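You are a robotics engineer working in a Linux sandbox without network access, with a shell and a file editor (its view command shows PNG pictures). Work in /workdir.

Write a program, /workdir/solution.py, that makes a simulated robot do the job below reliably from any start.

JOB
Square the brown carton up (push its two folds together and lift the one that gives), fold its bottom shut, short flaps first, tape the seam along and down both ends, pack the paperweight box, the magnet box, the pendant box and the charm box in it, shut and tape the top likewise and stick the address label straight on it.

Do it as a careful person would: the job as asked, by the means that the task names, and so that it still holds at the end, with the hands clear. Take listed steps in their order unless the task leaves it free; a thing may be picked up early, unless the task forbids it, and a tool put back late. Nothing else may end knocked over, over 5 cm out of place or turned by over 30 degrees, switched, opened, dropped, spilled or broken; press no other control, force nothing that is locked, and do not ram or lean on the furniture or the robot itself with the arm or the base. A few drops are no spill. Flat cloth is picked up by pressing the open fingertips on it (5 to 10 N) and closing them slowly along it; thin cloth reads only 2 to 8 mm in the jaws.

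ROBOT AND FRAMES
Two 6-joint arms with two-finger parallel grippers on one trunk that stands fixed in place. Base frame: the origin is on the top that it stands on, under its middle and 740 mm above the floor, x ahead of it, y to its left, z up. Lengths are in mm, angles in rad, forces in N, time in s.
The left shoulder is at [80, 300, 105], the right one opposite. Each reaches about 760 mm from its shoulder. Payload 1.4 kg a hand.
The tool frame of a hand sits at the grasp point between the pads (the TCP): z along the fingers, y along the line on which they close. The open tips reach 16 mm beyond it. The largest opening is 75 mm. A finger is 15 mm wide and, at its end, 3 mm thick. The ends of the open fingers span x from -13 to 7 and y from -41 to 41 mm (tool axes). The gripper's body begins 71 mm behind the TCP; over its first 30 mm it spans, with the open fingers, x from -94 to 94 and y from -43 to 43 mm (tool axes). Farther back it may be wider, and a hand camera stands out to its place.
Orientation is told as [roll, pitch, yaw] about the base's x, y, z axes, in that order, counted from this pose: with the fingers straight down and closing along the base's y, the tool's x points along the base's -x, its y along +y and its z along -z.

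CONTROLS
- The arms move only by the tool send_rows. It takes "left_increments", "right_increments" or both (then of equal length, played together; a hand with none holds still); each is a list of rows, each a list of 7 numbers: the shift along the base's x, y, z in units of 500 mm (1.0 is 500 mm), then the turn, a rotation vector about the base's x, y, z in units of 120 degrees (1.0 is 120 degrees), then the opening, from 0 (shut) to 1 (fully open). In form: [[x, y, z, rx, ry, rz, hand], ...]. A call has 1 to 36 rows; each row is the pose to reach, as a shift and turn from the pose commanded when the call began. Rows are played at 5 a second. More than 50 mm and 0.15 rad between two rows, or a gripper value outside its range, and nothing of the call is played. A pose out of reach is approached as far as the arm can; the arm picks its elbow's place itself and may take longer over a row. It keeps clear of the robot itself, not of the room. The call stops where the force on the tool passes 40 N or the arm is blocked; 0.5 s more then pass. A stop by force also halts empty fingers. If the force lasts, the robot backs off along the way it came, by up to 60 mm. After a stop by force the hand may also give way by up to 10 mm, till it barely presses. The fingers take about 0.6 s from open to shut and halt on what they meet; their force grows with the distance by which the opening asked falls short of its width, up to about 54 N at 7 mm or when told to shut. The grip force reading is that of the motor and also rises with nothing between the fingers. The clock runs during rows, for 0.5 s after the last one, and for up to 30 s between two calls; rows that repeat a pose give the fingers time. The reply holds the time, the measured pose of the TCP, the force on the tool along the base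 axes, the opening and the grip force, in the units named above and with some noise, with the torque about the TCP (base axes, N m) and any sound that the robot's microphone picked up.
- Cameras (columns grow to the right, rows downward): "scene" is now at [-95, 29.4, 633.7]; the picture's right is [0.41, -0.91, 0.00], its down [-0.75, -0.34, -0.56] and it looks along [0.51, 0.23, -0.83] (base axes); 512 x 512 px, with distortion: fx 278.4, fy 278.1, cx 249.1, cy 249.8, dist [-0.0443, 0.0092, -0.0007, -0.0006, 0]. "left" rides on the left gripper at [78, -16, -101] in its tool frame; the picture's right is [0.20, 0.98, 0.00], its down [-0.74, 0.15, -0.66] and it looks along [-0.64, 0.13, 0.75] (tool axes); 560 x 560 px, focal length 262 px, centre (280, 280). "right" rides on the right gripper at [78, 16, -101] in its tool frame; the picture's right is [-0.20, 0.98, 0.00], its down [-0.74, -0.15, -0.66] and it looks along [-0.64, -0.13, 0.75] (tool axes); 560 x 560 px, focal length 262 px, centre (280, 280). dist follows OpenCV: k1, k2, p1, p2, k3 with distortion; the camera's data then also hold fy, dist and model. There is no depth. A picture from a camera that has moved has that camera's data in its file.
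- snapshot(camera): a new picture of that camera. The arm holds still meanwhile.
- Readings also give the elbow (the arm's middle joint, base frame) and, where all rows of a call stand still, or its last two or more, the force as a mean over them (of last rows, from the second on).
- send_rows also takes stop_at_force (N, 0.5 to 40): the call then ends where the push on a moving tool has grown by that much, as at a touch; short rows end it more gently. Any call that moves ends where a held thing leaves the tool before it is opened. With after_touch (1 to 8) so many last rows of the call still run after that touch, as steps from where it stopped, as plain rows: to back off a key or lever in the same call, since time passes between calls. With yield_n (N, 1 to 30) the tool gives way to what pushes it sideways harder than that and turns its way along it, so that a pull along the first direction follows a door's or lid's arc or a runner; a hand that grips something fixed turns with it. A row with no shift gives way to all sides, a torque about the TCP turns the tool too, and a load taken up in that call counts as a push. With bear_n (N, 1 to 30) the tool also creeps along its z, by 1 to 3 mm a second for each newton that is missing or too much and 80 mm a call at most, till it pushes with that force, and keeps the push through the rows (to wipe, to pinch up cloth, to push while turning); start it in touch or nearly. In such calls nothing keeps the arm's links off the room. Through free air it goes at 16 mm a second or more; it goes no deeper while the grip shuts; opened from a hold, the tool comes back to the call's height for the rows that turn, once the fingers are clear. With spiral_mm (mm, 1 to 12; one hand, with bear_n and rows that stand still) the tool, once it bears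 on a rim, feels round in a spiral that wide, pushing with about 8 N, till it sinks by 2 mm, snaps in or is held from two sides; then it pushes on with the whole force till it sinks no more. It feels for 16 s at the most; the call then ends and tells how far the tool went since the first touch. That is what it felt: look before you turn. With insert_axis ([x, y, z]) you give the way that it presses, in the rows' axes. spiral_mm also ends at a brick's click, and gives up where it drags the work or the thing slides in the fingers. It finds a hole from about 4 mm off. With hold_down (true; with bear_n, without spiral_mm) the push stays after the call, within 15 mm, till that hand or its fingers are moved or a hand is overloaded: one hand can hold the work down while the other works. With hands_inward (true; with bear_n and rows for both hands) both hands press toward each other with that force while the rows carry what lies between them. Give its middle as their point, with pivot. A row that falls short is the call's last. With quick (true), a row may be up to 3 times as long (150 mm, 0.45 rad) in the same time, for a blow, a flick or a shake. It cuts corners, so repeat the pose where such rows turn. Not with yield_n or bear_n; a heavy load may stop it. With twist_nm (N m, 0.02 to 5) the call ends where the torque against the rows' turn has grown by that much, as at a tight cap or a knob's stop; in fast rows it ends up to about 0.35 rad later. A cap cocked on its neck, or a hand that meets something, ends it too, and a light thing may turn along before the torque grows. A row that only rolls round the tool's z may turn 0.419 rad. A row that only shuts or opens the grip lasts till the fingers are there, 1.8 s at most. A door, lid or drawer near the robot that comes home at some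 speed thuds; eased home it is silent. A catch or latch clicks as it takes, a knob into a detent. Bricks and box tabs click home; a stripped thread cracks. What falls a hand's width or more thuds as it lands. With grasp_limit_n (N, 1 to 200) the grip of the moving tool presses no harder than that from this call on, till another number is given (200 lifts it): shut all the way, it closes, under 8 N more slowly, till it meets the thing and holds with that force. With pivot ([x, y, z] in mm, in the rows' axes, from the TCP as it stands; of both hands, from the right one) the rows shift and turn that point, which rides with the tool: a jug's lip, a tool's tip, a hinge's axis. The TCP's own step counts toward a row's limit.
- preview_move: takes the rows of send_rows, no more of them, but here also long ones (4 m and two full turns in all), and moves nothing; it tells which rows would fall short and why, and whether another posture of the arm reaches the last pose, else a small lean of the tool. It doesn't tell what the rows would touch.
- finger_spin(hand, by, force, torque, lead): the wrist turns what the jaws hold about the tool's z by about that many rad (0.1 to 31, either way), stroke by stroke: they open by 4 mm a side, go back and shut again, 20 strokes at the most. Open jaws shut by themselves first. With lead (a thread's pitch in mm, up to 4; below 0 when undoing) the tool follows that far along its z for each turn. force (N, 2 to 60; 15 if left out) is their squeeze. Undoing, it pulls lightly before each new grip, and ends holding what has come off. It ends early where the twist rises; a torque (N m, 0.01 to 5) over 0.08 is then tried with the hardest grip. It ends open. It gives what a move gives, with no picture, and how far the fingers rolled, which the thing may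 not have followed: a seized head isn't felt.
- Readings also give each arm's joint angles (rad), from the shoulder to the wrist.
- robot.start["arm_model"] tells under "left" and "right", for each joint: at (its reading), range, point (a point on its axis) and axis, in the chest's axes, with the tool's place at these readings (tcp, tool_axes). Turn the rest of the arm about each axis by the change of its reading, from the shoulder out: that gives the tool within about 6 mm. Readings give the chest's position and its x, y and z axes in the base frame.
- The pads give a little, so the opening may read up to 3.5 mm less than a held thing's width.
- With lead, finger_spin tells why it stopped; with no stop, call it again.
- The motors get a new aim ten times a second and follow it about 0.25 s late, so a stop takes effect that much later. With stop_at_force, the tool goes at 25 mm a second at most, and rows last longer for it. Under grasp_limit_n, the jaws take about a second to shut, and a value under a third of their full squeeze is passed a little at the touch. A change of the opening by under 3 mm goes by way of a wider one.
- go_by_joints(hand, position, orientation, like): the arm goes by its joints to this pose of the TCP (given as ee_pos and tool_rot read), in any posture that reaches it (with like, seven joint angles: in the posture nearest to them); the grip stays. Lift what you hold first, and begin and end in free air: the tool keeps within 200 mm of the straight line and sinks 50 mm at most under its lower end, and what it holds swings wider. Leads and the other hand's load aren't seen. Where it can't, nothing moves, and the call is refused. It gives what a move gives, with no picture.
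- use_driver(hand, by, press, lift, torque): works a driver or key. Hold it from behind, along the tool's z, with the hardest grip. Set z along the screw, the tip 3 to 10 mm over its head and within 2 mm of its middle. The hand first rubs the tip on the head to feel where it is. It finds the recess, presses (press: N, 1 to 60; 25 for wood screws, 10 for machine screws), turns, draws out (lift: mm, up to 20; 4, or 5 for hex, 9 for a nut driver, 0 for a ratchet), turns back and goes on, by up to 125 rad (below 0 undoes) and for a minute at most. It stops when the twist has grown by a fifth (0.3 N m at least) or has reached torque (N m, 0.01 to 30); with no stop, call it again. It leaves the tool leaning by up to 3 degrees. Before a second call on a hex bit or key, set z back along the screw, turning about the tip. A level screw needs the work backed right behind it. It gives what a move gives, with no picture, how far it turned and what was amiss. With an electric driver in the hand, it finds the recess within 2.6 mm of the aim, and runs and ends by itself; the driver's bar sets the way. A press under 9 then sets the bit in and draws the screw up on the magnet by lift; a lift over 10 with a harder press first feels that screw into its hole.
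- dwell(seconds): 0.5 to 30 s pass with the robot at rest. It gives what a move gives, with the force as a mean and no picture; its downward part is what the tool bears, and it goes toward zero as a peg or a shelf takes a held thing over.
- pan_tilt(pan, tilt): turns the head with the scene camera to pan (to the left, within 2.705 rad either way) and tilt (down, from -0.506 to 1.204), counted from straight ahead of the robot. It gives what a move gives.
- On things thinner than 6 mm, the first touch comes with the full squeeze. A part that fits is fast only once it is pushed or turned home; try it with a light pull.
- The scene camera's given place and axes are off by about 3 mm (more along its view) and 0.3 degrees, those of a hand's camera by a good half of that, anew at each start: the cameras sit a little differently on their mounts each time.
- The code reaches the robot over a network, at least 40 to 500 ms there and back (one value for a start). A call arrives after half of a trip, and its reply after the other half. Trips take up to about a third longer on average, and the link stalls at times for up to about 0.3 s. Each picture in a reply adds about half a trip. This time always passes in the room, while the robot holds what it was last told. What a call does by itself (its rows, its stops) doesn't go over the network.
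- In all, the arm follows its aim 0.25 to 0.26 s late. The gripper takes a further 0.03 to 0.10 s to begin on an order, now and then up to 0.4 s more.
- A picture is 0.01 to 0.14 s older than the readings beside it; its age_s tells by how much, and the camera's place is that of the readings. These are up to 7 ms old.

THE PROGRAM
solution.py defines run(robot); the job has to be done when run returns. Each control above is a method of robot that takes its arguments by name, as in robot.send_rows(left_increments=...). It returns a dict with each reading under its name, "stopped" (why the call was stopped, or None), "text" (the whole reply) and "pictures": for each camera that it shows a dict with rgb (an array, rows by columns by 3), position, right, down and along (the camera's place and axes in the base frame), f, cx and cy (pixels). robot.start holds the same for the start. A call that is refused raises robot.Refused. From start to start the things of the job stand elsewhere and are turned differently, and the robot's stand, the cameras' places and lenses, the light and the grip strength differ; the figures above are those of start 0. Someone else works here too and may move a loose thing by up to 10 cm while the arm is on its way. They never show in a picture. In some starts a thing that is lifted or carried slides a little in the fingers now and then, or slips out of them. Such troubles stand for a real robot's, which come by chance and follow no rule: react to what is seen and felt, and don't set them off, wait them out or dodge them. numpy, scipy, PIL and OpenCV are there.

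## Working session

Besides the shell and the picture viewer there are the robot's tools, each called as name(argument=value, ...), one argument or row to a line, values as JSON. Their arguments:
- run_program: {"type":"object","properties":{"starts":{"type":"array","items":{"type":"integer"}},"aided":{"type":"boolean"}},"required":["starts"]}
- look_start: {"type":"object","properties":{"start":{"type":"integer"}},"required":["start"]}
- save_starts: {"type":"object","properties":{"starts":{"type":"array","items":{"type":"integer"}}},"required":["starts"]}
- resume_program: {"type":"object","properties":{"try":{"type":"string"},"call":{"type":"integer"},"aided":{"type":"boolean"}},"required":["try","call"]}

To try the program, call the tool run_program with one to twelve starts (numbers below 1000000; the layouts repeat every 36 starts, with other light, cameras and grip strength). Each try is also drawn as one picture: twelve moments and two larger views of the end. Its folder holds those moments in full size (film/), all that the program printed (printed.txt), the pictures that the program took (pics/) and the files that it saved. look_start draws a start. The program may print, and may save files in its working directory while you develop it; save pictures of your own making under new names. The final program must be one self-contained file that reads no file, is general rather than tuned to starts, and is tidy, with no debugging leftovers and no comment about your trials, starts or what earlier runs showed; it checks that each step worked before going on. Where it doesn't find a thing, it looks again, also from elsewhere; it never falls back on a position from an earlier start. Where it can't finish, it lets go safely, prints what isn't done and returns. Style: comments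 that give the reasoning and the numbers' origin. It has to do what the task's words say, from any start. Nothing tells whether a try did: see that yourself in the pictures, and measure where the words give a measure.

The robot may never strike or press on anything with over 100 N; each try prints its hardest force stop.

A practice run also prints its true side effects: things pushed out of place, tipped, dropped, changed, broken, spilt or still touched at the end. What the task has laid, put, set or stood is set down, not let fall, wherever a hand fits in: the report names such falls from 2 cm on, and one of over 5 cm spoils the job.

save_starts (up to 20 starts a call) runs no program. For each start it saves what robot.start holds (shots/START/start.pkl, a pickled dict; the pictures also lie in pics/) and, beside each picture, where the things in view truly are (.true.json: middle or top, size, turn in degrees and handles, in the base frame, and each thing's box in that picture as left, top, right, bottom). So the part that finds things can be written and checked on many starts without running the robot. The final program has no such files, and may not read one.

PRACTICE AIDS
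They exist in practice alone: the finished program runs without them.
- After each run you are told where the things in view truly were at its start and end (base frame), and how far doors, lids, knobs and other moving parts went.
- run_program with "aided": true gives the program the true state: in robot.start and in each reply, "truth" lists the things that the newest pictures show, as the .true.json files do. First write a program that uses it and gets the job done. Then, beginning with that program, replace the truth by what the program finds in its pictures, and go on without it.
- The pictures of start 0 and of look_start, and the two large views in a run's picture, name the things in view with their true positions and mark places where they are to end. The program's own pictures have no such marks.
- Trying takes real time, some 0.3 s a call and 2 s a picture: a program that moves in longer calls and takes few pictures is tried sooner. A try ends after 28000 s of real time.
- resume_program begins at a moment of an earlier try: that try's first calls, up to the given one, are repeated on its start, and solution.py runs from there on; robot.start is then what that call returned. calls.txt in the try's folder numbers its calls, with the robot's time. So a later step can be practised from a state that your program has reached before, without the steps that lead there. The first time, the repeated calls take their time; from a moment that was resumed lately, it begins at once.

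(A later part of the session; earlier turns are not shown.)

```bash
cd /workdir && cat src/e_carton.py
```

```text
# ---------------------------------------------------------------- sliding flat things

def drag(bench, names, fingertips, way, z, force):
    """Slides a flat thing of height z through a list of poses. fingertips(pose) gives the aims that press on it."""
    arms = bench.arms

    def stage(pose, height=z, push=0):
        return {h: a.but(height * UP, push=-push * UP) for h, a in fingertips(pose).items()}

    arms.travel(**stage(way[0], z + 75))
    arms.settle(LEVEL, **stage(way[0], z + 55))
    bench.confirm(names, *fingertips(way[0]))
    bench.home.setdefault(names[0], way[0])
    arms.follow(stage(way[0]), stage(way[0], push=force / 2), speed=80)
    check(all(arms.point(h)[2] < z + 12 for h in fingertips(way[0])), 'a finger has landed on something else')
    arms.follow(*(stage(pose, push=force) for pose in way), speed=90)
    goal = stage(way[-1], push=force)
    for _ in range(2):          # the drag bends the arms back by 10 to 20 mm
        arms.move(**{h: arms.aim[h].but((a.p - arms.point(h)) * LEVEL) for h, a in goal.items()}, speed=80)
    arms.move(**{h: a.but(p=arms.point(h), push=0 * X) for h, a in goal.items()})
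    arms.move(**stage(way[-1], z + 75))


def slide_board(bench, goal):
    """With goods on it, the board is pressed by the shut fingers in the gap between them, and may turn as it likes.
    Empty, it is pressed by the open fingers, which also turn it."""
    arms = bench.arms
    for attempt in range(4):
        goods = [name for name in GOODS if name in bench.pose]
        for name in goods:
            bench.see(name)
        start = bench.see('board').copy()
        end = np.r_[goal[:2], start[2] if goods else goal[2]]
        if norm(start[:2] - end[:2]) < 18 and abs(start[2] - end[2]) < 10 * DEG:
            return
        check(attempt < 3, 'the board does not slide')

        def fingertips(pose, x, y, k):
            return {'right': Aim(at(pose, x, y), down(pose[2] + k * np.pi / 2), 0 if goods else 75)}

        def cost(spot):
            aim = fingertips(start, *spot)['right']
            finger = np.array([(*aim.but(30 * UP).p - back * aim.R[:, 0], 0) for back in (0, 20)])     # it flares backward
            gap = min([30] + [arms.blocks[name].gaps(finger).min() for name in goods])
            return 10 * (30 - gap) ** 2 + norm(spot[:2]) ** 2 / 2 + arms.crowding(
                *({'right': fingertips(p, *spot)['right'].but(8 * UP)} for p in (start, end)), touching=('board', *GOODS))

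        spot = min(((x, y, k) for x in range(-12, 13, 6) for y in range(-12, 13, 6) for k in range(4)), key=cost)
        drag(bench, ['board', *goods], lambda pose: fingertips(pose, *spot), [start, end], 8, 14)       # at 4 N only the fingers slide
        bench.note('board', end)
        for name in goods:
            bench.note(name, bench.pose[name][:3] + (end - start) * LEVEL)


def fold_tips(pose, lean=42):
    """Fingertips on the table 14 mm outside the flat carton's folds, leaning in. The left jaws, one above the
    other, are 7 mm open to catch the fold that gives."""
    a = pose[2]
    return {'left': Aim(at(pose, FLAT / 2 + 14, 0, 3), down(a + 285 * DEG, 45 * DEG, a + 195 * DEG), 7),
            'right': Aim(at(pose, -FLAT / 2 - 14, 0, 2), down(a - 115 * DEG, lean * DEG, a - 25 * DEG), 0)}


def lay_flat_carton(bench):
    """Slides the flat carton in front of the robot, with the fold that gives on the left."""
    arms = bench.arms

    def tightness(pose, *size):
        return 10 * max(20 - bench.room(plain_block(pose, pose[2], *size, 11), 'carton'), 0) ** 2

    goal = min((vec(x, y, np.pi / 2) for x in (285, 305) for y in range(-260, 141, 20)),
               key=lambda p: tightness(p, FLAT, OPEN) + arms.crowding(fold_tips(p), touching=('carton',)) + abs(p[1] + 40) + p[0])
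    for attempt in range(9):
        start = bench.see('carton').copy()
        to_turn = wrap(goal[2] - start[2])
        if norm(start[:2] - goal[:2]) < 20 and abs(to_turn) < 6 * DEG:
            return
        check(attempt < 8, 'the flat carton does not slide into place')
        end = np.r_[goal[:2], start[2] + np.clip(to_turn, -45 * DEG, 45 * DEG)]
        if abs(to_turn) > 25 * DEG:         # it is turned where its corners have room to swing
            end[:2] = min(((x, y) for x in (285, 305, 325) for y in range(-260, 141, 20)), key=lambda p: norm(p - goal[:2]) + sum(
                tightness(vec(*p, a), FLAT, OPEN) for a in np.linspace(start[2], start[2] + to_turn, 7)))
        far = norm(end[:2] - start[:2]) > 120       # then it first comes away from its neighbours
        way = [start, np.r_[(start[:2] + end[:2]) / 2, start[2] + (end[2] - start[2]) * (0 if far else .5)], end]

        def fingertip(hand, pose, x, y, yaw):
            p = at(pose, x, y)
            return Aim(p, down(bearing(hand, p) + yaw, .25, bearing(hand, p)), 0)

        def stages(**spots):
            return [{h: fingertip(h, pose, *spot).but(11 * UP) for h, spot in spots.items()} for pose in way]

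        spots = [(x, y, yaw) for x in (-130, -65, 0, 65, 130) for y in (-90, 0, 90) for yaw in (-1.2, 0, 1.2)]
        own = {h: {spot: arms.crowding(*stages(**{h: spot}), touching=('carton',), alone=True) for spot in spots} for h in HANDS}
        pairs = sorted(((l, r) for l in spots for r in spots if norm(vec(*l[:2]) - r[:2]) > 180),
                       key=lambda p: own['left'][p[0]] + own['right'][p[1]] + norm(np.add(*p)[:2]) + 20 * abs(np.array(p)[:, 2]).sum())
        pair = min(pairs[:60], key=lambda p: arms.crowding(*stages(left=p[0], right=p[1]), touching=('carton',)) // 30)
        drag(bench, ['carton'], lambda pose: {h: fingertip(h, pose, *spot) for h, spot in zip(HANDS, pair)}, way, 10, 8)
        bench.note('carton', end)


# ---------------------------------------------------------------- squaring the carton up

def open_carton(bench):
    """Pushes the folds together and lifts the left one, till the short walls stand upright."""
    arms, pose = bench.arms, bench.pose['carton']
    tips, u = fold_tips(pose, 12), heading(pose[2])
    arms.travel(**{h: a.but(60 * UP) for h, a in tips.items()})
    extra = arms.settle(LEVEL, **{h: a.but(20 * UP) for h, a in tips.items()})
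    bench.confirm(['carton'], within=10)
    arms.move(**{h: a.but(extra[h], push=-2 * UP) for h, a in tips.items()}, speed=80)
    left, right = (tips[h].but(p=arms.point(h)) for h in HANDS)
    check(max(left.p[2], right.p[2]) < 9, 'a finger has landed on the carton')

    # The right finger slides the carton till its other fold is between the left jaws. It stands steeply for that,
    # or it would dig into the table, and only then leans out of the rising wall's way.
    arms.move(left=left.but(push=-2 * UP), right=[right.but(push=-1.5 * UP), right.but(36 * u, push=u - 1.5 * UP)], speed=50)
    tips = fold_tips(pose)
    arms.move(right=tips['right'].but(p=arms.point('right'), push=2 * u - 5 * UP), rest=1)
    left, right = (tips[h].but(p=arms.point(h)) for h in HANDS)
    shut = norm(left.p - right.p)
    check(abs(shut - FLAT - 8) < 14, 'the folds are not between the fingers')
    drift = max(bench.work_y() - 40 - (right.p + LONG / 2 * u)[1], 0) * Y        # into the left hand's easy reach

    def stage(angle, force, lift):
        shift = drift * np.clip((angle - 30) / 60, 0, 1)
        fold = left.p + 140 * ((np.cos(angle * DEG) - 1) * u + np.sin(angle * DEG) * UP) + lift * UP
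        push = force * unit(fold - right.p)
        return {'left': left.but(p=fold + shift, push=-push), 'right': right.but(shift, push=push - np.interp(angle, (0, 50), (7, 1)) * UP)}

    def closed_by():
        return shut - norm(arms.point('left') - arms.point('right'))

    arms.follow(stage(0, 10, 0))
    for force in (12, 16, 20, 24):      # the creases give at about 15 N
        arms.follow(stage(0, force, 25), speed=100)
        if closed_by() > 8:
            break
    arms.follow(stage(30, 14, 4), speed=100)
    check(closed_by() > 12, 'the fold does not give')
    arms.follow(stage(50, 10, 4), stage(70, 8, 4), stage(90, 6, 4), speed=90)
    check(abs(norm(arms.point('left') - arms.point('right')) - np.hypot(LONG, SHORT)) < 27, 'the fold has slipped away')
    bench.form = 'tube'
    bench.note('carton', np.r_[(right.p + drift + (LONG / 2 + 12) * u)[:2], pose[2], np.pi / 2])


def corner_aim(pose, angle, push=0 * X, deep=7):
    """The left jaws astride the open carton's upper left corner, with its short walls at an angle in degrees."""
    toward = pose[2] + 195 * DEG
    R = down(toward + np.pi / 2, np.interp(angle, (100, 137), (40, 25)) * DEG, toward)
    return Aim(at(pose, LONG / 2 - 3 + 142 * np.cos(angle * DEG), 0, 2 + 142 * np.sin(angle * DEG)) + deep * R[:, 2], R, 30, push)


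def set_creases(bench):
    """Card springs back, so the walls are bent on to 137 degrees, from where they come to rest about square."""
    arms, pose = bench.arms, bench.pose['carton']
    u = heading(pose[2])
    arms.move(left=corner_aim(pose, 100, -5 * UP - 2 * u, 10), speed=60)
    right = arms.aim['right'].but(push=0 * X)
    arms.move(right=[right.but(-15 * u + 10 * UP), right.but(-45 * u + 60 * UP), right.but(-130 * u + 110 * UP)])
    arms.move(left=[corner_aim(pose, angle, -4 * UP - 1.5 * u) for angle in (112, 124, 137)], speed=60, rest=1)
    arms.move(left=[corner_aim(pose, 115, deep=0), corner_aim(pose, 95, deep=-20), corner_aim(pose, 95, deep=-80)], speed=70)
    bench.note('carton', pose - vec(*25 * u[:2], 0, 0))


def square_up(bench):
    open_carton(bench)
    set_creases(bench)
    check(abs(bench.see('carton')[3] - np.pi / 2) < 22 * DEG, 'the carton has not stayed open')


# ---------------------------------------------------------------- turning the carton over

def plan_tumble(arms, start, ends, half, angles, rolls, bias):
    """The most convenient of the ends, and for each hand a list of aims with the directions in which they press.
    One hand turns the carton with two open fingertips; the other's shut tip is a pivot. A place is the point
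    between the hands, the heading across their line, and how far the carton has been turned about it."""

    def aim_at(hand, place, roll, slant):
        point, (a, turned) = vec(*place[:3]), place[3:]
        e, n, s = heading(a), heading(a + np.pi / 2), SIDE[hand]
        inward = -s * unit(2 * half * n + bias * turn(turned * DEG * n) @ UP)
        if roll is None:
            return Aim(point - half * inward, down(a, slant[0] * DEG, a - s * slant[1] * DEG), 0), inward
        R = turn((roll + turned) * DEG * n) @ frame(-s * n * np.cos(slant * DEG) + e * np.sin(slant * DEG), e)
        return Aim(point - (half + 7.5 * abs(np.sin(slant * DEG))) * inward, R, 50), inward     # on the tips' edges

    @functools.lru_cache(None)
    def cost(hand, spot, roll, slant, out):
        aim, inward = aim_at(hand, (*spot, 0), roll, slant)
        return arms.crowding({hand: aim.but(-out * inward)}, touching=('carton',), alone=True)

    def plan(hand, roll, places):
        """A turning hand may slant anew at each place, about its two tips; the pivot keeps one lean."""
        slants = list(itertools.product((55, 45), (75, 55))) if roll is None else (9, -4, 22, -17, 35, -30)
        costs = np.array([[3 * i + cost(hand, place[:4], roll and roll + place[4], slant, 25 * (place in (places[0], places[-1])))
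                           for i, slant in enumerate(slants)] for place in places])
        best = [costs.sum(0).argmin()] * len(places) if roll is None else costs.argmin(1)
        return costs[range(len(places)), best].sum(), [(hand, place, roll, slants[i]) for place, i in zip(places, best)]

    options = []
    for end, (active, passive), angle, away in itertools.product(ends, (HANDS, HANDS[::-1]), angles, (14, 20)):
        # High enough for the corners, 167 mm out, to clear the table; the turning hand points away from its foot.
        middle = 335, end[1], 183, SIDE[active] * away * DEG
        places = [(*start, 0), (*start + 25 * np.eye(4)[2], 0), *((*middle, angle * k / 6) for k in range(7)),
                  (*end + 25 * np.eye(4)[2], angle), (*end, angle)]
        pivot_cost, pivot = plan(passive, None, places)
        for roll in rolls:
            if 10 < roll + angle < 230:     # the wrist's range
                turning_cost, turning = plan(active, roll, places)
                options.append((pivot_cost + turning_cost + 3 * away, end, {active: turning, passive: pivot}))
    print('tumble', [(round(o[0]), *[(h, w[0][2], round(w[-1][1][4]), round(w[3][1][3] / DEG), int(o[1][1])) for h, w in o[2].items()][0]) for o in sorted(options, key=lambda o: o[0])[:4]])  #DEV
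    _, end, ways = min(options, key=lambda option: option[0])
    return end, {h: [aim_at(*step) for step in way] for h, way in ways.items()}


def tumble(bench, start, ends, half, angles, rolls, squeeze, bias=0.):
    """Clamps the carton by its left and right wall, half mm from its middle, turns it by one of the angles (degrees)
    about the line between the hands, and sets it down at one of the ends, which it returns. With the left hand
    higher by bias, the squeeze keeps the creases open."""
    arms, squeeze = bench.arms, squeeze + 2 * min(bench.tries, 2)
    end, ways = plan_tumble(arms, start, ends, half, angles, rolls, bias)
    last = len(ways['left']) - 1

    def stage(k, force=0., out=0., rise=0.):
        return {h: way[k][0].but(rise * UP - out * way[k][1], push=force * way[k][1] + .5 * UP * (0 < k < last))
                for h, way in ways.items()}

    def spread():
        return norm(arms.point('left') - arms.point('right')) - norm(stage(0)['left'].p - stage(0)['right'].p)

    arms.travel(**stage(0, out=28))
    arms.settle(**stage(0, out=14))
    bench.confirm(['carton'])
    arms.follow(stage(0, 2), speed=60)
    out = np.clip(spread() / 2, -6, 6)
    arms.follow(stage(0, squeeze, out))
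    squeezed = spread()
    check(abs(squeezed) < 16, 'the carton is not between the hands')
    arms.follow(*(stage(k, squeeze, out) for k in range(1, last)), speed=110)
    held = abs(spread() - squeezed) < 14
    arms.follow(stage(last, squeeze, out, -3), speed=50, rest=1)
    arms.follow(stage(last, 0, out), stage(last, 0, 32, 12), speed=80)
    check(held, 'the carton has slipped from the hands')
    return end


def stand_on_top_flaps(bench):
    """Turns the open carton so that its bottom flaps, which lie away from the robot, point up. It is held above its
    middle and toward these flaps, for the hands to clear the table before and after. The two open fingertips lie
    across their wall more than along it, which keeps the carton square."""
    x, y, a, slope = bench.pose['carton']
    over, ahead = 24, 16
    z = (SHORT + CARD) / 2 + over
    ends = [vec(305 - over, y, OPEN / 2 + ahead, 0) for y in bench.work_y() + vec(0, -20, -45)]
    ends = ends[:1] + [end for end in ends[1:] if bench.room(plain_block((305, end[1]), 0, SHORT, LONG, 0), 'carton') > 25]
    end = tumble(bench, vec(*at((x, y, a), z / np.tan(slope), -ahead, z), a - np.pi / 2), ends, (LONG + CARD) / 2,
                 [-90], range(135, 226, 15), 9, 12)
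    bench.form = 'upturned'
    bench.note('carton', (end[0] + over, end[1], np.pi / 2, 0, 0, 0, 0))
    bench.arms.travel(**PARK)
    bench.see('carton')


def turn_upright(bench):
    """Turns the carton from its top flaps onto its taped bottom. It is held just above the flaps' hinges."""
    bench.see('carton')
    top, a, _, _ = bench.box()
    z = 98
    ends = [vec(310, bench.work_y() + dy, ON_FLAPS - z, 0) for dy in (0, 35)]
    end = tumble(bench, vec(*top[:2], z, a), ends, (SHORT + CARD) / 2, [180, -180], range(15, 226, 15), 7)
    bench.form = 'upright'
    bench.note('carton', (*end[:2], 0, 0, 0, 0, 0))
    bench.arms.travel(**PARK)
    bench.see('carton')


def swing(bench, goal):
    """Pinches a standing long flap and slides the carton to a pose. The hand keeps its lean, or it would tilt it."""
    arms = bench.arms
    for attempt in range(3):
        start = bench.pose['carton'][:3].copy()
        if norm(start[:2] - goal[:2]) < 18 and abs(start[2] - goal[2]) < 5 * DEG:
            return
        check(attempt < 2 or norm((start - goal) * vec(1, 1, 200)) < 45, 'the carton does not turn into place')
        height = bench.box()[0][2] + 42

        def way(side, flip, lean, gap=0):
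            return [Aim(at(pose, 0, side * SHORT / 2, height), down(pose[2] + flip, lean), gap)
                    for pose in np.linspace(start, goal, 5)]

        options = [(h, side, flip, lean * DEG) for h in HANDS for side in (1, -1) for flip in (0, np.pi) for lean in (0, 15, 30, 45)]
        hand, *grip = min(options, key=lambda o: 50 * o[3] + arms.crowding(
            *({o[0]: aim} for aim in way(*o[1:])[::2] + [a.back(65) for a in way(*o[1:], 60)[::4]]), touching=('carton',), alone=True))
        other = HANDS[hand == 'left']
        arms.travel(**{other: PARK[other], hand: way(*grip, 60)[0].back(65)})
        arms.move(**{hand: way(*grip, 60)[0]}, speed=100)
        arms.grip(hand, 0)
        pinched = arms.gap(hand) > .8
        if pinched:
            arms.move(**{hand: way(*grip)[1:]})
            arms.settle(LEVEL, **{hand: way(*grip)[-1]})
            bench.note('carton', np.r_[goal, bench.pose['carton'][3:]])
        arms.grip(hand, 40)
        arms.move(**{hand: arms.aim[hand].back(65)})
        bench.see('carton')


# ---------------------------------------------------------------- folding the flaps

def flap_aim(hinge, out, angle, radius, R, force, off):
    """A shut fingertip over the outer face of a flap that is folded by an angle in degrees; out is its outward side."""
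    face = np.cos(angle * DEG) * out + np.sin(angle * DEG) * UP
    return Aim(hinge + radius * (np.cos(angle * DEG) * UP - np.sin(angle * DEG) * out) + off * face, R, 0, -force * face)


def short_flaps(bench, pose, angles, force=0., off=0., radius=54):
    """Both hands on the short flaps, each at its angle. They push with the very tips, since the fingers' backs are
    slippery, and with the straight flanks outward, so that the grippers pass edgewise between the long flaps."""
    return {h: flap_aim(at(pose, SIDE[h] * LONG / 2, 0, bench.box()[0][2] - 5), SIDE[h] * heading(pose[2]), angle, radius,
                        down(pose[2] + np.pi * (h == 'left'), np.interp(angle, (0, 90, 130, 172), (58, 45, 33, 3)) * DEG), force, off + 6)
            for h, angle in zip(HANDS, np.broadcast_to(angles, 2))}


def fold_short_flaps(bench):
    """A crease springs back by about 40 %, and the long flaps jam on short ones that stand over 10 degrees open.
    So the short flaps are pushed far down into the carton. That is done one at a time, for the wrists to pass, while
    the other hand steadies the carton, pressing near its own flap's hinge. Goods under the left flap stop it at
    about 120 degrees."""
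    arms, pose = bench.arms, bench.pose['carton']

    def aim(hand, angle, force=0., radius=54):
        return short_flaps(bench, pose, angle, force, 0, radius)[hand]

    arms.travel(**short_flaps(bench, pose, 0, off=24))
    bench.confirm(['carton'])
    arms.follow(*(short_flaps(bench, pose, *step) for step in ((0, 0), (20, 2), (45, 2.5), (70, 2.5), (90, 3))), speed=70)
    depth = {}
    for h, other in (HANDS, HANDS[::-1]):
        arms.move(**{other: [aim(other, 65, 0, 42), aim(other, 65, 2, 26), aim(other, 90, 7, 26)]}, speed=80)
        angles = (90, 105, 120, 135) if bench.packed and h == 'left' else (90, 105, 125, 145, 160, 172)
        arms.move(**{h: [aim(h, 65, 0, 42)] * (h == 'right') + [aim(h, angle, 3) for angle in angles]}, speed=70, rest=1)
        depth[h] = bench.box()[0][2] - 5 - arms.point(h)[2] + 25 * (angles[-1] < 150)
        arms.move(**{h: [aim(h, angle) for angle in angles[-2::-1]]}, speed=90)
    arms.follow(short_flaps(bench, pose, 65), short_flaps(bench, pose, 30, off=30), speed=90)
    arms.move(**{h: arms.aim[h].but(50 * UP + SIDE[h] * 50 * Y) for h in HANDS})
    bench.expect_flaps(0, 85)
    check(min(depth.values()) > 25, 'a short flap has not gone down')
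    check(bench.see('carton')[5] > 55 * DEG, 'the short flaps stand open')


def fold_long_flaps(bench):
    """The creases need 7 N to come flat, and then rest about half open."""
    arms = bench.arms
    top, a, e, n = bench.box()

    def aim(hand, angle, force=0., off=0.):
        out = SIDE[hand] * n
        along = -UP - out * np.tan(np.interp(angle, (0, 90), (56, 43)) * DEG) + .18 * (hand == 'right') * e
        return flap_aim(top - 2 * UP + SHORT / 2 * out, out, angle, 52, frame(along, -e), force, off + 4)

    def fold(*hands):
        """Halfway first, which bends the arm by no more than 14 N if the flap jams on a short one."""
        arms.move(**{h: [aim(h, *step) for step in ((0, 0), (20, 2), (58, 3.5))] for h in hands}, speed=70)
        if max(norm(arms.point(h) - arms.aim[h].p) for h in hands) > 24:
            arms.move(**{h: aim(h, 0, off=30) for h in hands})
            raise Trouble('a long flap jams on a short one')
        arms.move(**{h: [aim(h, 72, 4.5), aim(h, 92, 7)] for h in hands}, speed=70, rest=1)

    if bench.packed:
        # The far short flap could not be overbent, so the left jaws go astride the left long flap: the inner finger
        # holds the short flap down while the right long flap closes over it, and the outer one backs the carton.
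        astride = Aim(top + 62 * e + 48 * n - 9 * UP, down(a), 50, -2 * UP)
        above = astride.but(100 * UP + 22 * n, push=0 * X)
        arms.travel(left=above, right=aim('right', 0, off=25))
        arms.move(left=[above.but(-50 * UP - 6 * n), astride.but(10 * n), astride], speed=70)
        try:
            fold('right')
        finally:
            arms.move(left=[above.but(-70 * UP - 7 * n), above])
        arms.travel(left=aim('left', 0, off=25))
        fold('left')
    else:
        arms.travel(**{h: aim(h, 0, off=28) for h in HANDS})
        fold(*HANDS)
    heights = [arms.point(h)[2] - top[2] for h in HANDS]
    arms.move(**{h: [aim(h, 85), aim(h, 60), aim(h, 30, off=30), aim(h, 30, off=30).back(60)] for h in HANDS}, speed=90)
    bench.expect_flaps(47, 87)
    check(min(bench.see('carton')[3:5]) > 25 * DEG and max(heights) < 14, 'a long flap has not gone down')


def shut(bench):
    """Folds the upper end shut, short flaps first, and leaves the seam heading 15 degrees left of straight ahead,
    where the left arm reaches both its ends with the tape gun."""
    swing(bench, vec(295, bench.work_y(), 15 * DEG))
    fold_long_flaps(bench)
```

```bash
cd /workdir && head -c 29000 src/f_tools.py
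```

```text
# ---------------------------------------------------------------- picking up and putting down

def pick_up(bench, hand, name, grip, widths, squeeze):
    """Grips a thing from above at the aim grip(pose) and lifts it. It is looked at from close by at the last
    moment, since it may have been moved."""
    arms = bench.arms
    for _ in range(4):
        before = bench.pose[name].copy()
        aim = grip(before)
        arms.travel(**{hand: aim.but(100 * UP + 35 * aim.R[:, 0])})      # the camera looks to the tool's -x
        if norm((bench.see(name, hand) - before)[:3] * vec(1, 1, 100)) < 25:
            break
    aim = grip(bench.pose[name])
    arms.travel(**{hand: aim.but(75 * UP)})
    extra = arms.settle(LEVEL, **{hand: aim.but(50 * UP)})[hand]
    arms.move(**{hand: aim.but(extra)}, speed=70)
    miss = aim.p - arms.point(hand)
    check(abs(miss[2]) < 12, f'a finger has landed on the {name}')
    arms.move(**{hand: aim.but(extra + miss)}, rest=1)
    arms.grip(hand, 0, grasp_limit_n=squeeze)
    check(widths[0] < arms.gap(hand) < widths[1], f'the {name} is not in the jaws')
    bench.carrying = hand, name, bench.pose[name], aim.but(gap=0)
    bench.forget(name)


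def gun_grip(pose):
    """The handle is gripped at its front end, next to the gun's centre of weight, with the tool's x to the roller."""
    return Aim(at(pose, *GUN_GRIP[:2], 12), down(pose[2] + np.pi), 60)


def gun_in_tool(points, slip=np.zeros(4)):
    """Points of the gun in the tool frame; slip is its shift in the jaws and its turn about their closing line."""
    return (points - GUN_GRIP) * vec(1, -1, -1) @ turn(slip[3] * Y).T + slip[:3]


GUN_BALLS = np.array([(77 + 26 * np.cos(t), -26 + 26 * np.sin(t), 0, 33) for t in np.arange(8) * np.pi / 4]
                     + [(x, y, z, 16) for x, y in ((181, 32), (168, 5)) for z in (-12, 12)]
                     + [(145, 10, 0, 30), (-30, 0, 0, 16), (-65, 0, 0, 16), (-100, 0, 0, 16)])


def take_gun(bench):
    arms = bench.arms
    pick_up(bench, 'left', 'gun', gun_grip, (13, 27), NO_LIMIT)
    bench.home.setdefault('gun', bench.carrying[2])
    arms.load['left'], arms.held['left'] = (4.5, vec(45, 0, 0)), GUN_BALLS
    arms.move(left=bench.carrying[3].but(110 * UP))


def gun_slip(bench):
    """How the gun sits in the jaws, from its red parts as the left hand's camera and the head's see them."""
    p, R = chain('left', bench.arms.joints('left'))[:2]
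    slip, overlap = fit(bench.look_at_load('left', 'left', 'scene'), 'red', lambda slip: [p + gun_in_tool(part, slip) @ R.T for part in GUN_RED],
                        np.zeros(4), (1, .3, 1, .012), cells=(4, 2))
    check(overlap > .5, 'the gun is not in the hand')
    return slip


def put_gun(bench, pose):
    arms, aim = bench.arms, gun_grip(pose).but(gap=0)
    slip = gun_slip(bench)
    aim = aim.but(R=aim.R @ turn(-slip[3] * Y), at=TIP + slip[:3])
    arms.travel(left=aim.but(100 * UP))
    extra = arms.settle(LEVEL, left=aim.but(20 * UP))['left']
    arms.move(left=aim.but(extra - 2 * UP), speed=50)
    bench.release()
    arms.move(left=aim.but(extra), rest=1)
    arms.grip('left', 60)
    bench.note('gun', pose)
    arms.move(left=aim.but(100 * UP, gap=60))
    bench.see('gun', 'left')


def make_room(bench):
    """The carton needs the middle of the table. The board is slid toward the right edge, and a gun that lies there
    is laid aside to the left; both go back at the end."""
    arms, (front, right, left) = bench.arms, bench.table
    if arms.blocks['board'].floor()[:, 1].max() > -300:
        slide_board(bench, vec(min(320, front - 70), max(right + 70, -450)))     # its middle stays 70 mm from the edges
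    if arms.blocks['gun'].floor()[:, 1].min() < 200:
        def cost(pose):
            body = gun_shape(pose, [GUN_ROLL, slab((125, -35), 0, 58, 56, 2, 56)])       # the handle may overhang
            edge = (vec(front, left) - np.vstack(body)[:, :2].max(0)).min()
            room = bench.room(Block(gun_bulk(pose), pose[2]), 'gun')
            return 10 * max(18 - min(edge, room), 0) ** 2 + max(480 - pose[1], 0)

        places = sorted((vec(x, y, a * DEG) for x in range(200, 341, 20) for y in range(260, 521, 10) for a in (170, 180, 190, 200)), key=cost)
        place = min(places[:20], key=lambda pose: cost(pose) + arms.crowding({'left': gun_grip(pose)}, touching=('gun',)))
        take_gun(bench)
        put_gun(bench, place)


# ---------------------------------------------------------------- taping

def hold_shut(bench):
    """The right fingers land on the two half-open long flaps, and close in on the seam as they press them flat.
    They stand over the far half of the seam, turned to keep the arm off the gun's way."""
    arms = bench.arms
    top, a, e, n = bench.box()

    def aim(height, gap, yaw, force):
        return Aim(top + 60 * e + height * UP, down(a + yaw * DEG, 36 * DEG), gap, -force * UP, vec(7, 0, 16))

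    arms.travel(right=aim(70, 75, 30, 0))
    extra = arms.settle(LEVEL, right=aim(58, 75, 30, 0))['right']
    arms.move(right=[aim(*step).but(extra) for step in ((35, 75, 30, 3), (15, 60, 40, 8), (0, 52, 50, 16))], speed=60, rest=1)
    check(abs(arms.point('right', arms.aim['right'].at)[2] - top[2]) < 11, 'the flaps are not held down')
    bench.expect_flaps(90, 90)
    check(min(bench.see('carton')[3:5]) > 70 * DEG, 'a long flap stands open')
    return arms.aim['right']


def let_go_of_top(bench):
    aim, n = bench.arms.aim['right'].but(push=0 * X), bench.box()[3]
    bench.arms.move(right=[aim.but(30 * UP), aim.but(70 * UP - 130 * n)])


def roll_tape(bench):
    """Rolls the tape up the near wall, along the seam and down the far wall, and cuts it there. The roller's place
    is told along the seam and above the top; the gun's pitch is the angle of its handle over the seam's far end."""
    arms = bench.arms
    hold = hold_shut(bench)
    top, a, e, n = bench.box()
    roller, wall = gun_in_tool(GUN_ROLLER), (LONG + CARD) / 2 + ROLLER_RADIUS

    def gun(x, z, pitch, push=0 * X):
        return Aim(top + x * e + z * UP, frame(-n, -np.cos(pitch * DEG) * e - np.sin(pitch * DEG) * UP), 0, push, roller)

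    def where():
        d = arms.point('left', roller) - top
        return d @ e, d[2]

    # The tape's loose end takes hold from 5 N on, and the roll is heard as it unwinds.
    arms.travel(left=gun(-wall - 35, 40, 95))
    roller = gun_in_tool(GUN_ROLLER, gun_slip(bench))
    arms.settle(left=gun(-wall - 24, -58, 100))
    for force in (6.5, 8.5):
        arms.heard()
        arms.move(left=gun(-wall, -58, 100, force * e), right=hold.but(push=hold.push - .4 * force * e), speed=50, rest=2)
        near = where()[0]
        check(abs(near + wall) < 20, 'the roller has missed the near wall')
        arms.move(left=gun(near, -6, 100, force * e), speed=40)
        if 'rip' in arms.heard():
            break
        arms.move(left=[gun(near - 24, -10, 100), gun(near - 24, -58, 100)], right=hold, speed=80)
    else:
        raise Trouble('the tape does not take hold')

    # The roller climbs on against the wall till it comes over the edge; pushed down before, it would shove the carton.
    # It lands 15 mm from the edge, since the tape bridges only short hops.
    for z in range(0, 49, 8):
        arms.move(left=gun(near, z, 100, 4.5 * e + 2 * UP), speed=50)
        if where()[0] > near + 22:
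            break
    x, z = where()
    check(x > near + 15, 'the roller has not come over the edge')
    arms.move(left=gun(near + 26, min(z, 15), 100, -7 * UP), right=hold, speed=50)
    level = where()[1]
    check(level > -2, 'the roller is not on the top')
    arms.move(left=gun(near + 60, level, 92, e - 8 * UP), speed=40)

    # The tape now holds the flaps, and the right hand moves behind the roller.
    let_go_of_top(bench)
    arms.move(left=[gun(-30, level, 70, e - 8 * UP), gun(48, level, 55, e - 8 * UP)], speed=60)
    hold = Aim(top - 55 * e - 25 * n, down(a + 75 * DEG, 30 * DEG), 30, -12 * UP)
    arms.move(right=[hold.but(50 * UP - 100 * n, push=0 * X), hold.but(30 * UP, push=0 * X)], by_joints=True)
    arms.move(right=hold, speed=60)
    arms.move(left=gun(98, level, 50, -8 * UP), speed=50)
    check('rip' in arms.heard(), 'no tape has come off along the seam')

    # Round the far edge in the air, then pressed to the wall from just under the edge on.
    arms.move(left=[gun(98, level + 10, 50), gun(wall + 14, level + 8, 45), gun(wall + 14, -12, 35), gun(wall + 14, -32, 33)], speed=60)
    z = where()[1]
    check(z < -12, 'the roller has not come round the far edge')
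    arms.move(left=gun(wall - 2, z, 30, -7 * e), right=hold.but(push=-15 * UP + 3 * e), speed=50, rest=2)
    far = where()[0]
    arms.move(left=[gun(far, -82, 28, -7 * e), gun(far, -67, 44, -7 * e)], speed=40)

    # From a pitch of 51 degrees on the blade is on the tape. The roller comes up a little, or the roll would bear
    # on the carton's edge instead.
    for z, pitch, force in ((-62, 52, 7), (-58, 56, 8), (-53, 60, 9), (-48, 65, 10), (-56, 50, 10)):
        arms.heard()
        arms.move(left=gun(far, z, pitch, -force * e), speed=40, rest=1)
        if 'snap' in arms.sounds:
            break
    arms.move(left=gun(far, z, 45), right=hold)
    arms.heard()
    arms.move(left=[gun(far + 25, z, 45), gun(far + 25, 50, 60)])
    let_go_of_top(bench)
    check('rip' not in arms.heard(), 'the tape is not cut')


def tape_shows(picture, line, across):
    """Whether there is tape all along a line of points. It is 48 mm wide, and redder than the card beside it by
    0.1 or, where it gleams, lighter."""
    log = picture.sample(picture.log, line[:, None] + vec(-44, -38, -10, 10, 38, 44)[:, None] * across)
    over = np.median(log[:, 2:4], 1) - np.median(log[:, [0, 1, 4, 5]], 1)
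    return np.maximum(over[:, 0] - over[:, 1], over[:, 0] / 2).min() > .04


def inspect_tape(bench):
    """The head sees the seam and the near wall; the hand that gets farthest round looks at the far wall."""
    arms = bench.arms
    check(min(bench.see('carton')[3:5]) > 70 * DEG, 'the tape does not hold the flaps')
    top, _, e, n = bench.box()
    near, far = (top + s * (LONG + CARD) / 2 * e - vec(22, 30, 38)[:, None] * UP for s in (-1, 1))
    picture = bench.look('scene', top)
    check(tape_shows(picture, top + np.arange(-84, 85, 21)[:, None] * e, n), 'the seam is not taped')
    check(tape_shows(picture, near, n), 'the tape does not go down the near end')
    hand, aim = max(((h, aim) for h in HANDS for _, aim in bench.eyes.viewpoints(h, far[1], 40, arms.chance)),
                    key=lambda view: unit(view[1].p - far[1]) @ e)
    arms.travel(**{hand: aim})
    picture = bench.eyes.look(hand)
    arms.travel(**PARK)
    check(tape_shows(picture, far, n), 'the tape does not go down the far end')


def tape(bench):
    take_gun(bench)
    roll_tape(bench)
    put_gun(bench, bench.carrying[2])
    inspect_tape(bench)


# ---------------------------------------------------------------- packing

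GOOD_GRIP = 14      # mm of a good between the fingers: the hand's camera rests on a flap with the tips 42 mm up


def slot_aim(pose, side, x, y, z, gap=0):
    """The right hand in the carton, its jaws along the seam and its camera out over the long flap on one side."""
    return Aim(at(pose, x, side * y, z), down(pose[2] - side * np.pi / 2), gap)


def packing_pose(bench):
    """The heading at which the right wrist can turn to both sides of the carton, and both hands fold its short flaps."""
    return min((vec(x, bench.work_y(), a * DEG) for x in (280, 295) for a in range(50, 76, 5)), key=lambda pose: bench.arms.crowding(
        *({'right': slot_aim(pose, side, x, 40, z)} for side in (1, -1) for x, z in ((50, 40), (-30, 85), (0, 150))),
        short_flaps(bench, pose, 0), short_flaps(bench, pose, (130, 172)), touching=('carton',), alone=True))


def pack_one(bench, name):
    """Two goods go along each long wall, as far toward the far end as the gripper's body allows. That leaves
    the near end free for overbending its short flap."""
    arms = bench.arms
    side, (x0, x1) = 1 - 2 * (len(bench.packed) // 2), ((30, 50), (-30, -12))[len(bench.packed) % 2]

    def grips(pose):
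        return [Aim(at(pose, z=pose[3] + 40 - GOOD_GRIP) - 8 * heading(a), down(a), 75) for a in pose[2] + np.arange(4) * np.pi / 2]

    def grip(pose):
        return min(grips(pose), key=lambda aim: 10 * abs(reach('right', aim)[0][5]) + arms.crowding(
            {'right': aim}, {'right': aim.but(100 * UP + 35 * aim.R[:, 0])}, touching=(name, 'board')))

    pose = bench.see('carton')
    pick_up(bench, 'right', name, grip, (46, 60), 22)       # the full squeeze would crack a box
    arms.held['right'] = np.array([(x - 8, y, 36 - GOOD_GRIP, 22) for x in (-13, 13) for y in (-13, 13)], float)
    arms.move(right=bench.carrying[3].but(90 * UP))
    arms.travel(right=slot_aim(pose, side, x0 / 2, 30, 225))
    arms.move(right=[slot_aim(pose, side, x0 / 2, 34, 160), slot_aim(pose, side, x0, 40, 110)], speed=100)
    arms.move(right=[slot_aim(pose, side, x0, 46, 85), slot_aim(pose, side, x1, 45, 54), slot_aim(pose, side, x1, 45, 38)], speed=60, rest=1)
    check(arms.point('right')[2] < 62, f'the {name} does not go down into the carton')
    arms.grip('right', 62)
    bench.release()
    bench.packed.append(name)
    arms.move(right=[slot_aim(pose, side, x1, 44, 90, 62), slot_aim(pose, side, x1 / 2, 38, 150, 50),
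                     slot_aim(pose, side, 0, 30, 205, 50)], speed=100)


def pack(bench):
    if not bench.packed:
        swing(bench, packing_pose(bench))
    bench.arms.travel(left=PARK['left'])
    for name in GOODS:
        if name not in bench.packed:
            pack_one(bench, name)
    bench.arms.travel(right=PARK['right'])
    bench.arms.grip('right', 50, grasp_limit_n=NO_LIMIT)
    bench.see('carton')


# ---------------------------------------------------------------- the label

def label_grip(pose, side, z, pitch, gap, x=47, y=18):
    """The jaws, one above the other, reach 20 mm over a side of the label's free end, with their straight flank
    toward the rest of it. The fingers point down by pitch degrees."""
    along = np.cos(pitch * DEG) * heading(pose[2] + side * np.pi / 2) - np.sin(pitch * DEG) * UP
    return Aim(at(pose, x, -side * y, z), frame(along, -heading(pose[2])), gap)


def over_carton(bench, side, z, gap=0, x=45):
    """The left hand holding the label z mm over the middle of the carton's top, along the seam."""
    top, a, _, _ = bench.box()
    return label_grip((*top[:2], a + np.pi * (side > 0)), side, top[2] + z, 3, gap, x, 15)


def hanging_label(bench, side):
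    """Where the head's camera sees the label that hangs from the left hand; the last number is its droop."""
    top, a, _, _ = bench.box()
    z = bench.arms.point('left')[2]

    def shape(pose):
        return [np.array([at(pose, s * LABEL_LENGTH / 2 * np.cos(pose[3]), t * LABEL_WIDTH / 2, z + (s - 1) * LABEL_LENGTH / 2 * np.sin(pose[3]))
                          for s in (-1, 1) for t in (-1, 1)])]

    pose, overlap = fit(bench.look_at_load('left', 'scene'), 'white', shape, vec(*top[:2], a + np.pi * (side > 0), .15), (1, 1, .02, .04))
    check(overlap > .6, 'the label is not in the hand')
    return pose


def take_label(bench):
    """Pinches the label from whichever side suits the arm, lifts it off the feeder and brings it over the carton."""
    arms = bench.arms

    def cost(side, pitch):
        grip = label_grip(bench.pose['label'], side, FEEDER_TOP + 2, pitch, 30)
        aims = (grip, grip.but(-15 * grip.R[:, 0]), grip.but(-15 * grip.R[:, 0] + 50 * UP).back(45), grip.but(140 * UP),
                over_carton(bench, side, 22))
        return pitch + arms.crowding(*({'left': aim} for aim in aims), touching=('label', 'carton'), alone=True)

    for _ in range(3):
        before = bench.pose['label'].copy()
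        side, pitch = min(((s, p) for s in (1, -1) for p in (22, 30, 38, 14)), key=lambda option: cost(*option))
        arms.travel(right=PARK['right'], left=label_grip(before, side, FEEDER_TOP + 2, pitch, 30, 62).back(45).but(50 * UP))
        pose = bench.see('label', 'left').copy()
        if norm((pose - before) * vec(1, 1, 100)) < 20:
            break
    grip = label_grip(pose, side, FEEDER_TOP + 2, pitch, 30)
    extra = arms.settle(left=grip.but(15 * heading(pose[2])).back(40))['left']
    arms.move(left=grip.but(15 * heading(pose[2]) + extra * UP), speed=60)
    arms.settle(left=grip.but(extra * UP), speed=50)
    arms.grip('left', 0)
    arms.move(left=[arms.aim['left'].but(z * UP) for z in (25, 90, 140)], speed=50)
    arms.held['left'] = np.array([(30, 0, 36, 40), (60, 0, 36, 50)], float)
    bench.carrying, bench.label_side = ('left', 'label', pose, grip.but(gap=0)), side
    arms.travel(left=over_carton(bench, side, 100))
    try:
        hanging_label(bench, side)
    except Trouble:
        bench.release()
        raise
    del bench.pose['label']         # its block stays, for the feeder


def label_press(bench, x, height=0):
    """The right fingers on the label, x mm from the middle away from the end by which it was held, or above that."""
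    top, a, e, _ = bench.box()
    return Aim(top + bench.label_side * x * e + height * UP, down(a + np.pi / 2, 25 * DEG), 30, -7 * UP * (height == 0), vec(7, 0, 16))


def lay_label(bench):
    """Lines the label up by sight and lowers it. The right hand presses its far end on before the left lets go."""
    arms, side = bench.arms, bench.label_side
    top, a, _, _ = bench.box()
    aim = over_carton(bench, side, 55)
    arms.travel(right=PARK['right'], left=aim.but(45 * UP))
    extra = arms.settle(left=aim)['left']
    bench.confirm(['carton'], within=12)
    pose = hanging_label(bench, side)
    straighten = turn(wrap(a - pose[2], np.pi) * UP)

    def straight(aim):
        return aim.but(p=top * LEVEL + straighten @ (aim.p + extra - at(pose)), R=straighten @ aim.R)

    arms.move(left=[straight(aim), straight(over_carton(bench, side, 26))], speed=40)
    arms.held['left'] = NO_BALLS
    arms.travel(right=label_press(bench, 35, 50))
    arms.move(right=label_press(bench, 35), speed=50, rest=3)
    arms.grip('left', 14)
    bench.release()
    arms.move(left=[straight(over_carton(bench, side, 22, 14, 85)), over_carton(bench, side, 100, 14, 85).back(20)], speed=40)
    arms.move(right=[label_press(bench, 35, 18), label_press(bench, 35, 50)])


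def stick_label(bench):
    arms = bench.arms
    bench.see('carton')
    if 'label' in bench.pose:
        take_label(bench)
    if bench.carrying:
        lay_label(bench)
    arms.travel(left=PARK['left'], right=label_press(bench, 12, 50))
    for x in (12, -14, -40):
        arms.move(right=[label_press(bench, x, 18), label_press(bench, x)], speed=70, rest=2)
        arms.move(right=label_press(bench, x, 18))
    arms.move(right=label_press(bench, -40, 70))
    arms.travel(**PARK)
    bench.see('carton')
    top, a, _, _ = bench.box()
    pose, overlap = fit([bench.look('scene', top)], 'white', lambda pose: label_shape(pose, BODY), vec(*top[:2], a), (1, 1, .02))
    check(overlap > .6 and abs(pose[2] - a) < 10 * DEG, 'the label is not straight on the carton')


# ---------------------------------------------------------------- tidying up

def shove_carton(bench):
    """Pushes the finished carton along the table, till the places of the board and the gun are free again."""
    arms = bench.arms
    homes = [Block(KINDS[name].bulk(pose), pose[2]) for name, pose in bench.home.items()
             if name != 'carton' and norm(pose[:2] - bench.pose[name][:2]) > 30]
    for attempt in range(3):
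        pose = bench.see('carton').copy()

        def room(y):
            block = plain_block((pose[0], y), pose[2], LONG + CARD, SHORT + CARD, BODY)
            return min([bench.room(block, 'carton') + 15] + [home.gaps(block.floor()).min() for home in homes])

        if room(pose[1]) > 15:
            return
        shift = min(np.arange(-350., 351, 10), key=lambda d: abs(d) + 20 * max(35 - room(pose[1] + d), 0))
        hand, s = HANDS[int(shift > 0)], np.sign(shift)
        push = Aim(at(pose, 0, -s * (SHORT + CARD) / 2, 55), down(pose[2] + s * np.pi / 2, 35 * DEG), 75)
        away = -s * heading(pose[2] + np.pi / 2)
        arms.travel(**{HANDS[hand == 'left']: PARK[HANDS[hand == 'left']], hand: push.but(25 * away + 70 * UP)})
        arms.move(**{hand: [push.but(20 * away), push]}, speed=80)
        arms.settle(LEVEL, **{hand: push.but(shift * Y)})
        arms.move(**{hand: [push.but(shift * Y + 20 * away), push.but(shift * Y + 40 * away + 90 * UP)]})
        bench.note('carton', pose + shift * np.eye(7)[1])


def tidy_up(bench):
    shove_carton(bench)
    if 'board' in bench.home:
        slide_board(bench, bench.home['board'])
    for _ in range(3):
        if norm((bench.see('gun') - bench.home['gun']) * vec(1, 1, 100)) > 25:
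            take_gun(bench)
            put_gun(bench, bench.home['gun'])
    bench.arms.travel(**PARK)
```

```bash
cd /workdir && tail -c +29001 src/f_tools.py; cat src/g_run.py; cat dev/drv.py
```

```text
# ---------------------------------------------------------------- the job

STEPS = [('finding the things', get_bearings),
         ('making room', make_room),
         ('laying the flat carton in front', lay_flat_carton),
         ('squaring the carton up', square_up),
         ('standing it bottom up', stand_on_top_flaps),
         ('folding the short bottom flaps', fold_short_flaps),
         ('folding the long bottom flaps', shut),
         ('taping the bottom', tape),
         ('turning the carton upright', turn_upright),
         ('packing the goods', pack),
         ('folding the short top flaps', fold_short_flaps),
         ('folding the long top flaps', shut),
         ('taping the top', tape),
         ('sticking the label on', stick_label),
         ('putting the board and the gun back', tidy_up)]


def set_down(bench):
    """Lays what is carried back where it was taken from."""
    arms, (hand, name, pose, aim) = bench.arms, bench.carrying
    if arms.gap(hand) < 10 and name != 'label':         # it has slipped out, and is looked for from there
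        bench.release()
        bench.note(name, pose)
    elif name == 'gun':
        put_gun(bench, pose)
    else:
        arms.travel(**{hand: aim.but(90 * UP)})
        arms.move(**{hand: aim}, speed=70)
        arms.grip(hand, 75)
        bench.release()
        bench.note(name, pose)
        arms.move(**{hand: aim.but(90 * UP, gap=75)})


def clear_hands(bench, keep=None):
    """Ends all pressing, takes the hands out of the work and empties them, without letting anything fall."""
    arms = bench.arms
    for h in HANDS:
        pinches = arms.gap(h) > arms.aim[h].gap + 1 and not (bench.carrying and bench.carrying[0] == h)
        with contextlib.suppress(Trouble):
            arms.move(**{h: Aim(arms.point(h), arms.axes(h), min(arms.gap(h) + 12, 75) if pinches else None)}, rest=2)
    for h in HANDS * 2:         # one hand may have to go before the other can
        with contextlib.suppress(Trouble):
            arms.withdraw(h)
    if bench.carrying and bench.carrying[1] != keep:
        set_down(bench)
    arms.travel(**PARK)


def work(bench, steps):
    """Does the steps in their order. One that fails is begun again from empty hands and a new look at all things."""
    for done, (name, step) in enumerate(steps):
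        for bench.tries in range(5):
            try:
                if bench.tries:
                    clear_hands(bench, keep='label')        # it would stick wherever it was laid
                    for thing in list(bench.pose):
                        bench.see(thing)
                step(bench)
                break
            except (Trouble, bench.arms.robot.Refused) as trouble:
                print(f'While {name}: {trouble}.')
        else:
            try:
                clear_hands(bench)
            except (Trouble, bench.arms.robot.Refused) as trouble:
                print(f'While letting go: {trouble}.')
            print('Not done:', '; '.join(name for name, _ in steps[done:]) + '.')
            return


def run(robot):
    work(Bench(robot), STEPS)
"""driver for the full program in the simulator: logs moves and looks against the truth, writes checkpoints"""
from hx import *
import dv
def where(): return '.'.join([f'{x.name}:{x.lineno}' for x in traceback.extract_stack() if '/src/' in x.filename and 'a_core' not in x.filename and 'g_run' not in x.filename][-1:])
def true_carton(T):
    ths=[T[k]['now'] if k!='back wall' else 180-T[k]['now'] for k in('left wall','right wall','back wall') if k in T]
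    if not ths: return 'no truth'
    th=ths[0]*DEG; s=71.5*vec(-np.cos(th),np.sin(th),0); M=[];P=[]
    PARTS={'brown carton':('centre',-s),'back wall':('centre',s),'left wall':('centre',101.5*X),'right wall':('centre',-101.5*X)}
    for e,z in(('top',UP),('bottom',-UP)):
        PARTS.update({f'front {e} flap':('pivot',-s+50*z),f'back {e} flap':('pivot',s+50*z),f'left {e} flap':('pivot',101.5*X+47*z),f'right {e} flap':('pivot',-101.5*X+47*z)})
    for k,(key,m) in PARTS.items():
        if k in T: M.append(m); P.append(T[k][key])
    if len(M)<3: return 'no truth'
    M=np.array(M,float);P=np.array(P,float)
    R=Rotation.align_vectors(P-P.mean(0),M-M.mean(0))[0].as_matrix(); C=P.mean(0)-R@M.mean(0)
    return f'{C.round()} a={angle_of(R[:,0])/DEG:.0f} ez={np.round(R[:,2]*100)} th={th/DEG:.0f} '+' '.join(''.join(x[0] for x in k.split()[:2])+f"={t['now']:.0f}" for k,t in sorted(T.items()) if 'flap' in k and abs(t['now'])>2)
TRUE={'gun':'red tape gun','label':'address label','board':'goods board'}
def truth_of(b,name):
    T=b.arms.robot.fresh
    if name=='carton': return true_carton(T)
    t=T.get(TRUE.get(name,name)); return t and f"{t['centre']} {t['yaw']} tilt {t['tilt']}"
def failure():
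    e=sys.exc_info()[1]; return ' '.join(f'{x.name}:{x.lineno}' for x in traceback.extract_tb(e.__traceback__) if '/src/' in x.filename)+f' {type(e).__name__}: {e}'+('' if isinstance(e,Trouble) else traceback.format_exc()[-600:])
def fmt(p): return f'{p[:2].round()} {(p[2:]/DEG).round() if len(p)!=4 or p[3]<4 else (p[2]/DEG).round()}'
LABEL_LOOKS=False; BENCH=[]; done=set()
def inspect_far(b):
    top,a,e,n=b.box(); target=top+103*e-25*UP; rng=np.random.default_rng(3)
    V=[((v[1].p-target)@e/norm(v[1].p-target),h,v[1]) for h in HANDS for v in b.eyes.viewpoints(h,target,40,rng)]
    c,h,aim=max(V,key=lambda v:v[0])
    try:
        b.arms.travel(**{h:aim}); b.eyes.look(h); print('   FARLOOK',b.arms.robot.n,h,round(c,2)); b.arms.travel(**PARK); b.look('scene',top); print('   NEARLOOK',b.arms.robot.n)
    except Trouble as t: print('   FARLOOK failed',t)
def instrument():
    record(); move=Arms.move; see=Bench.see; match=Bench.match
    def m(s,left=None,right=None,**k):
        n0=len(s.sounds); move(s,left,right,**k); out=[]
        for h,w in zip(HANDS,(left,right)):
            if w is not None:
                a=s.aim[h]; p=s.point(h,a.at); out.append(f'{h[0].upper()} {p.round()} off{(p-a.p).round()} {norm(turn_of(s.axes(h)@a.R.T))/DEG:.0f}d F{s.force(h).round()} g{s.gap(h):.0f}'.replace('.','').replace('  ',' ').replace('[ ','['))
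        if not any(x.name=='tour' for x in traceback.extract_stack()): print(f'{s.robot.n} {s.reply["time"]:.0f}s',where(),*out)
        if LABEL_LOOKS and where().startswith('stick_label') and (s.aim['left'].gap<20) and s.aim['left'].p[2]>120 and s.aim['left'].p[1]<380:
            key=where()
            if key not in done:
                done.add(key); b=BENCH[0]; b.look('scene',s.aim['left'].p); b.eyes.look('left'); print('   LABEL',s.robot.n,truth_of(b,'label'),s.robot.fresh.get('address label',{}).get('foot_top_z'))
    def mt(s,name,pictures,guess,trust=0):
        r=match(s,name,pictures,guess,trust); s.last_overlap=r[1]
        if trust: print(f'{s.arms.robot.n} CONFIRM',name,fmt(r[0]),f'ov {r[1]:.2f} was',fmt(guess))
        return r
    def se(s,name,*c):
        r=see(s,name,*c); print(f'{s.arms.robot.n} SEE',where(),name,fmt(r),f'ov {s.last_overlap:.2f} | true',truth_of(s,name)); return r
    Arms.move=m; Bench.see=se; Bench.match=mt
def save(b,i):
    b.arms.call('dwell',seconds=.5); r=b.arms.robot; b.arms.robot=None; rep=b.arms.reply; b.arms.reply={k:v for k,v in rep.items() if k not in('pictures','truth')}
    pickle.dump((b,i,r.n,r.T,dict(BASE)),open(f'ck_{rep["time"]:.1f}.pkl','wb')); b.arms.robot=r
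    print('CHECKPOINT before step',i,STEPS[i][0] if i<len(STEPS) else 'end','call',r.n,'t',rep['time'],'cpu',round(time.process_time()))
def upgrade(b):
    """old checkpoints lack newer attributes"""
    if not hasattr(b.arms,'chance'): b.arms.chance=np.random.default_rng(0)
    if not hasattr(b,'tries'): b.tries=0
    if not hasattr(b,'label_side'): b.label_side=None
def load(robot):
    t=robot.start['time']; C=[]
    for f in sorted(glob.glob('/workdir/runs/*/ck_*.pkl'),reverse=True):
        try: tt=float(os.path.basename(f)[3:-4])
        except ValueError: continue
        if abs(tt-t)<1.5:
            c=pickle.load(open(f,'rb')); C.append((abs(tt-t)+sum(norm(vec(*c[0].arms.reply[h+'_ee_pos'])-robot.start[h+'_ee_pos']) for h in HANDS),f,c))
    d,f,(b,i,n,T,base)=min(C,key=lambda c:round(c[0],1)); print('resumed',f,d); BASE.update(base)
    b.arms.robot=Spy(robot,n,T); upgrade(b)
    return b,i
def drive(robot,upto=99,retry=False,extra=None):
    sys.stdout=open('log.txt','w',buffering=1); instrument()
    b,first=load(robot) if robot.start['time']>1 else (Bench(Spy(robot)),0)
    BENCH.append(b)
    try:
        if extra: return extra(b)
        if retry:
            def wrapped(i,f):
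                def g(b):
                    if i>first and i not in seen: save(b,i)
                    seen.add(i); print('==== STEP',i,STEPS[i][0])
                    try: f(b)
                    except Exception: print('FAILED',failure()); raise
                    if i==0:
                        for k,p in b.pose.items(): b.arms.robot.fresh=b.arms.robot.T; print('  ',k,fmt(p),'|',truth_of(b,k))
                    if f is stick_label: b.look('scene',b.box()[0]); print('   LABELEND',b.arms.robot.n,truth_of(b,'label'),'|',true_carton(b.arms.robot.fresh))
                return g
            seen=set(); work(b,[(n,wrapped(i,f)) for i,(n,f) in list(enumerate(STEPS))[first:upto]])
        else:
            for i in range(first,min(upto,len(STEPS))):
                print('==== STEP',i,STEPS[i][0]); STEPS[i][1](b)
                if i==0:
                    for k,p in b.pose.items(): b.arms.robot.fresh=b.arms.robot.T; print('  ',k,fmt(p),'|',truth_of(b,k))
                save(b,i+1)
    except Exception:
        print('FAILED',failure())
    for c in ('scene','left','right'):
        b.eyes.look(c)
        if c=='scene': print('END',true_carton(b.arms.robot.fresh))
```

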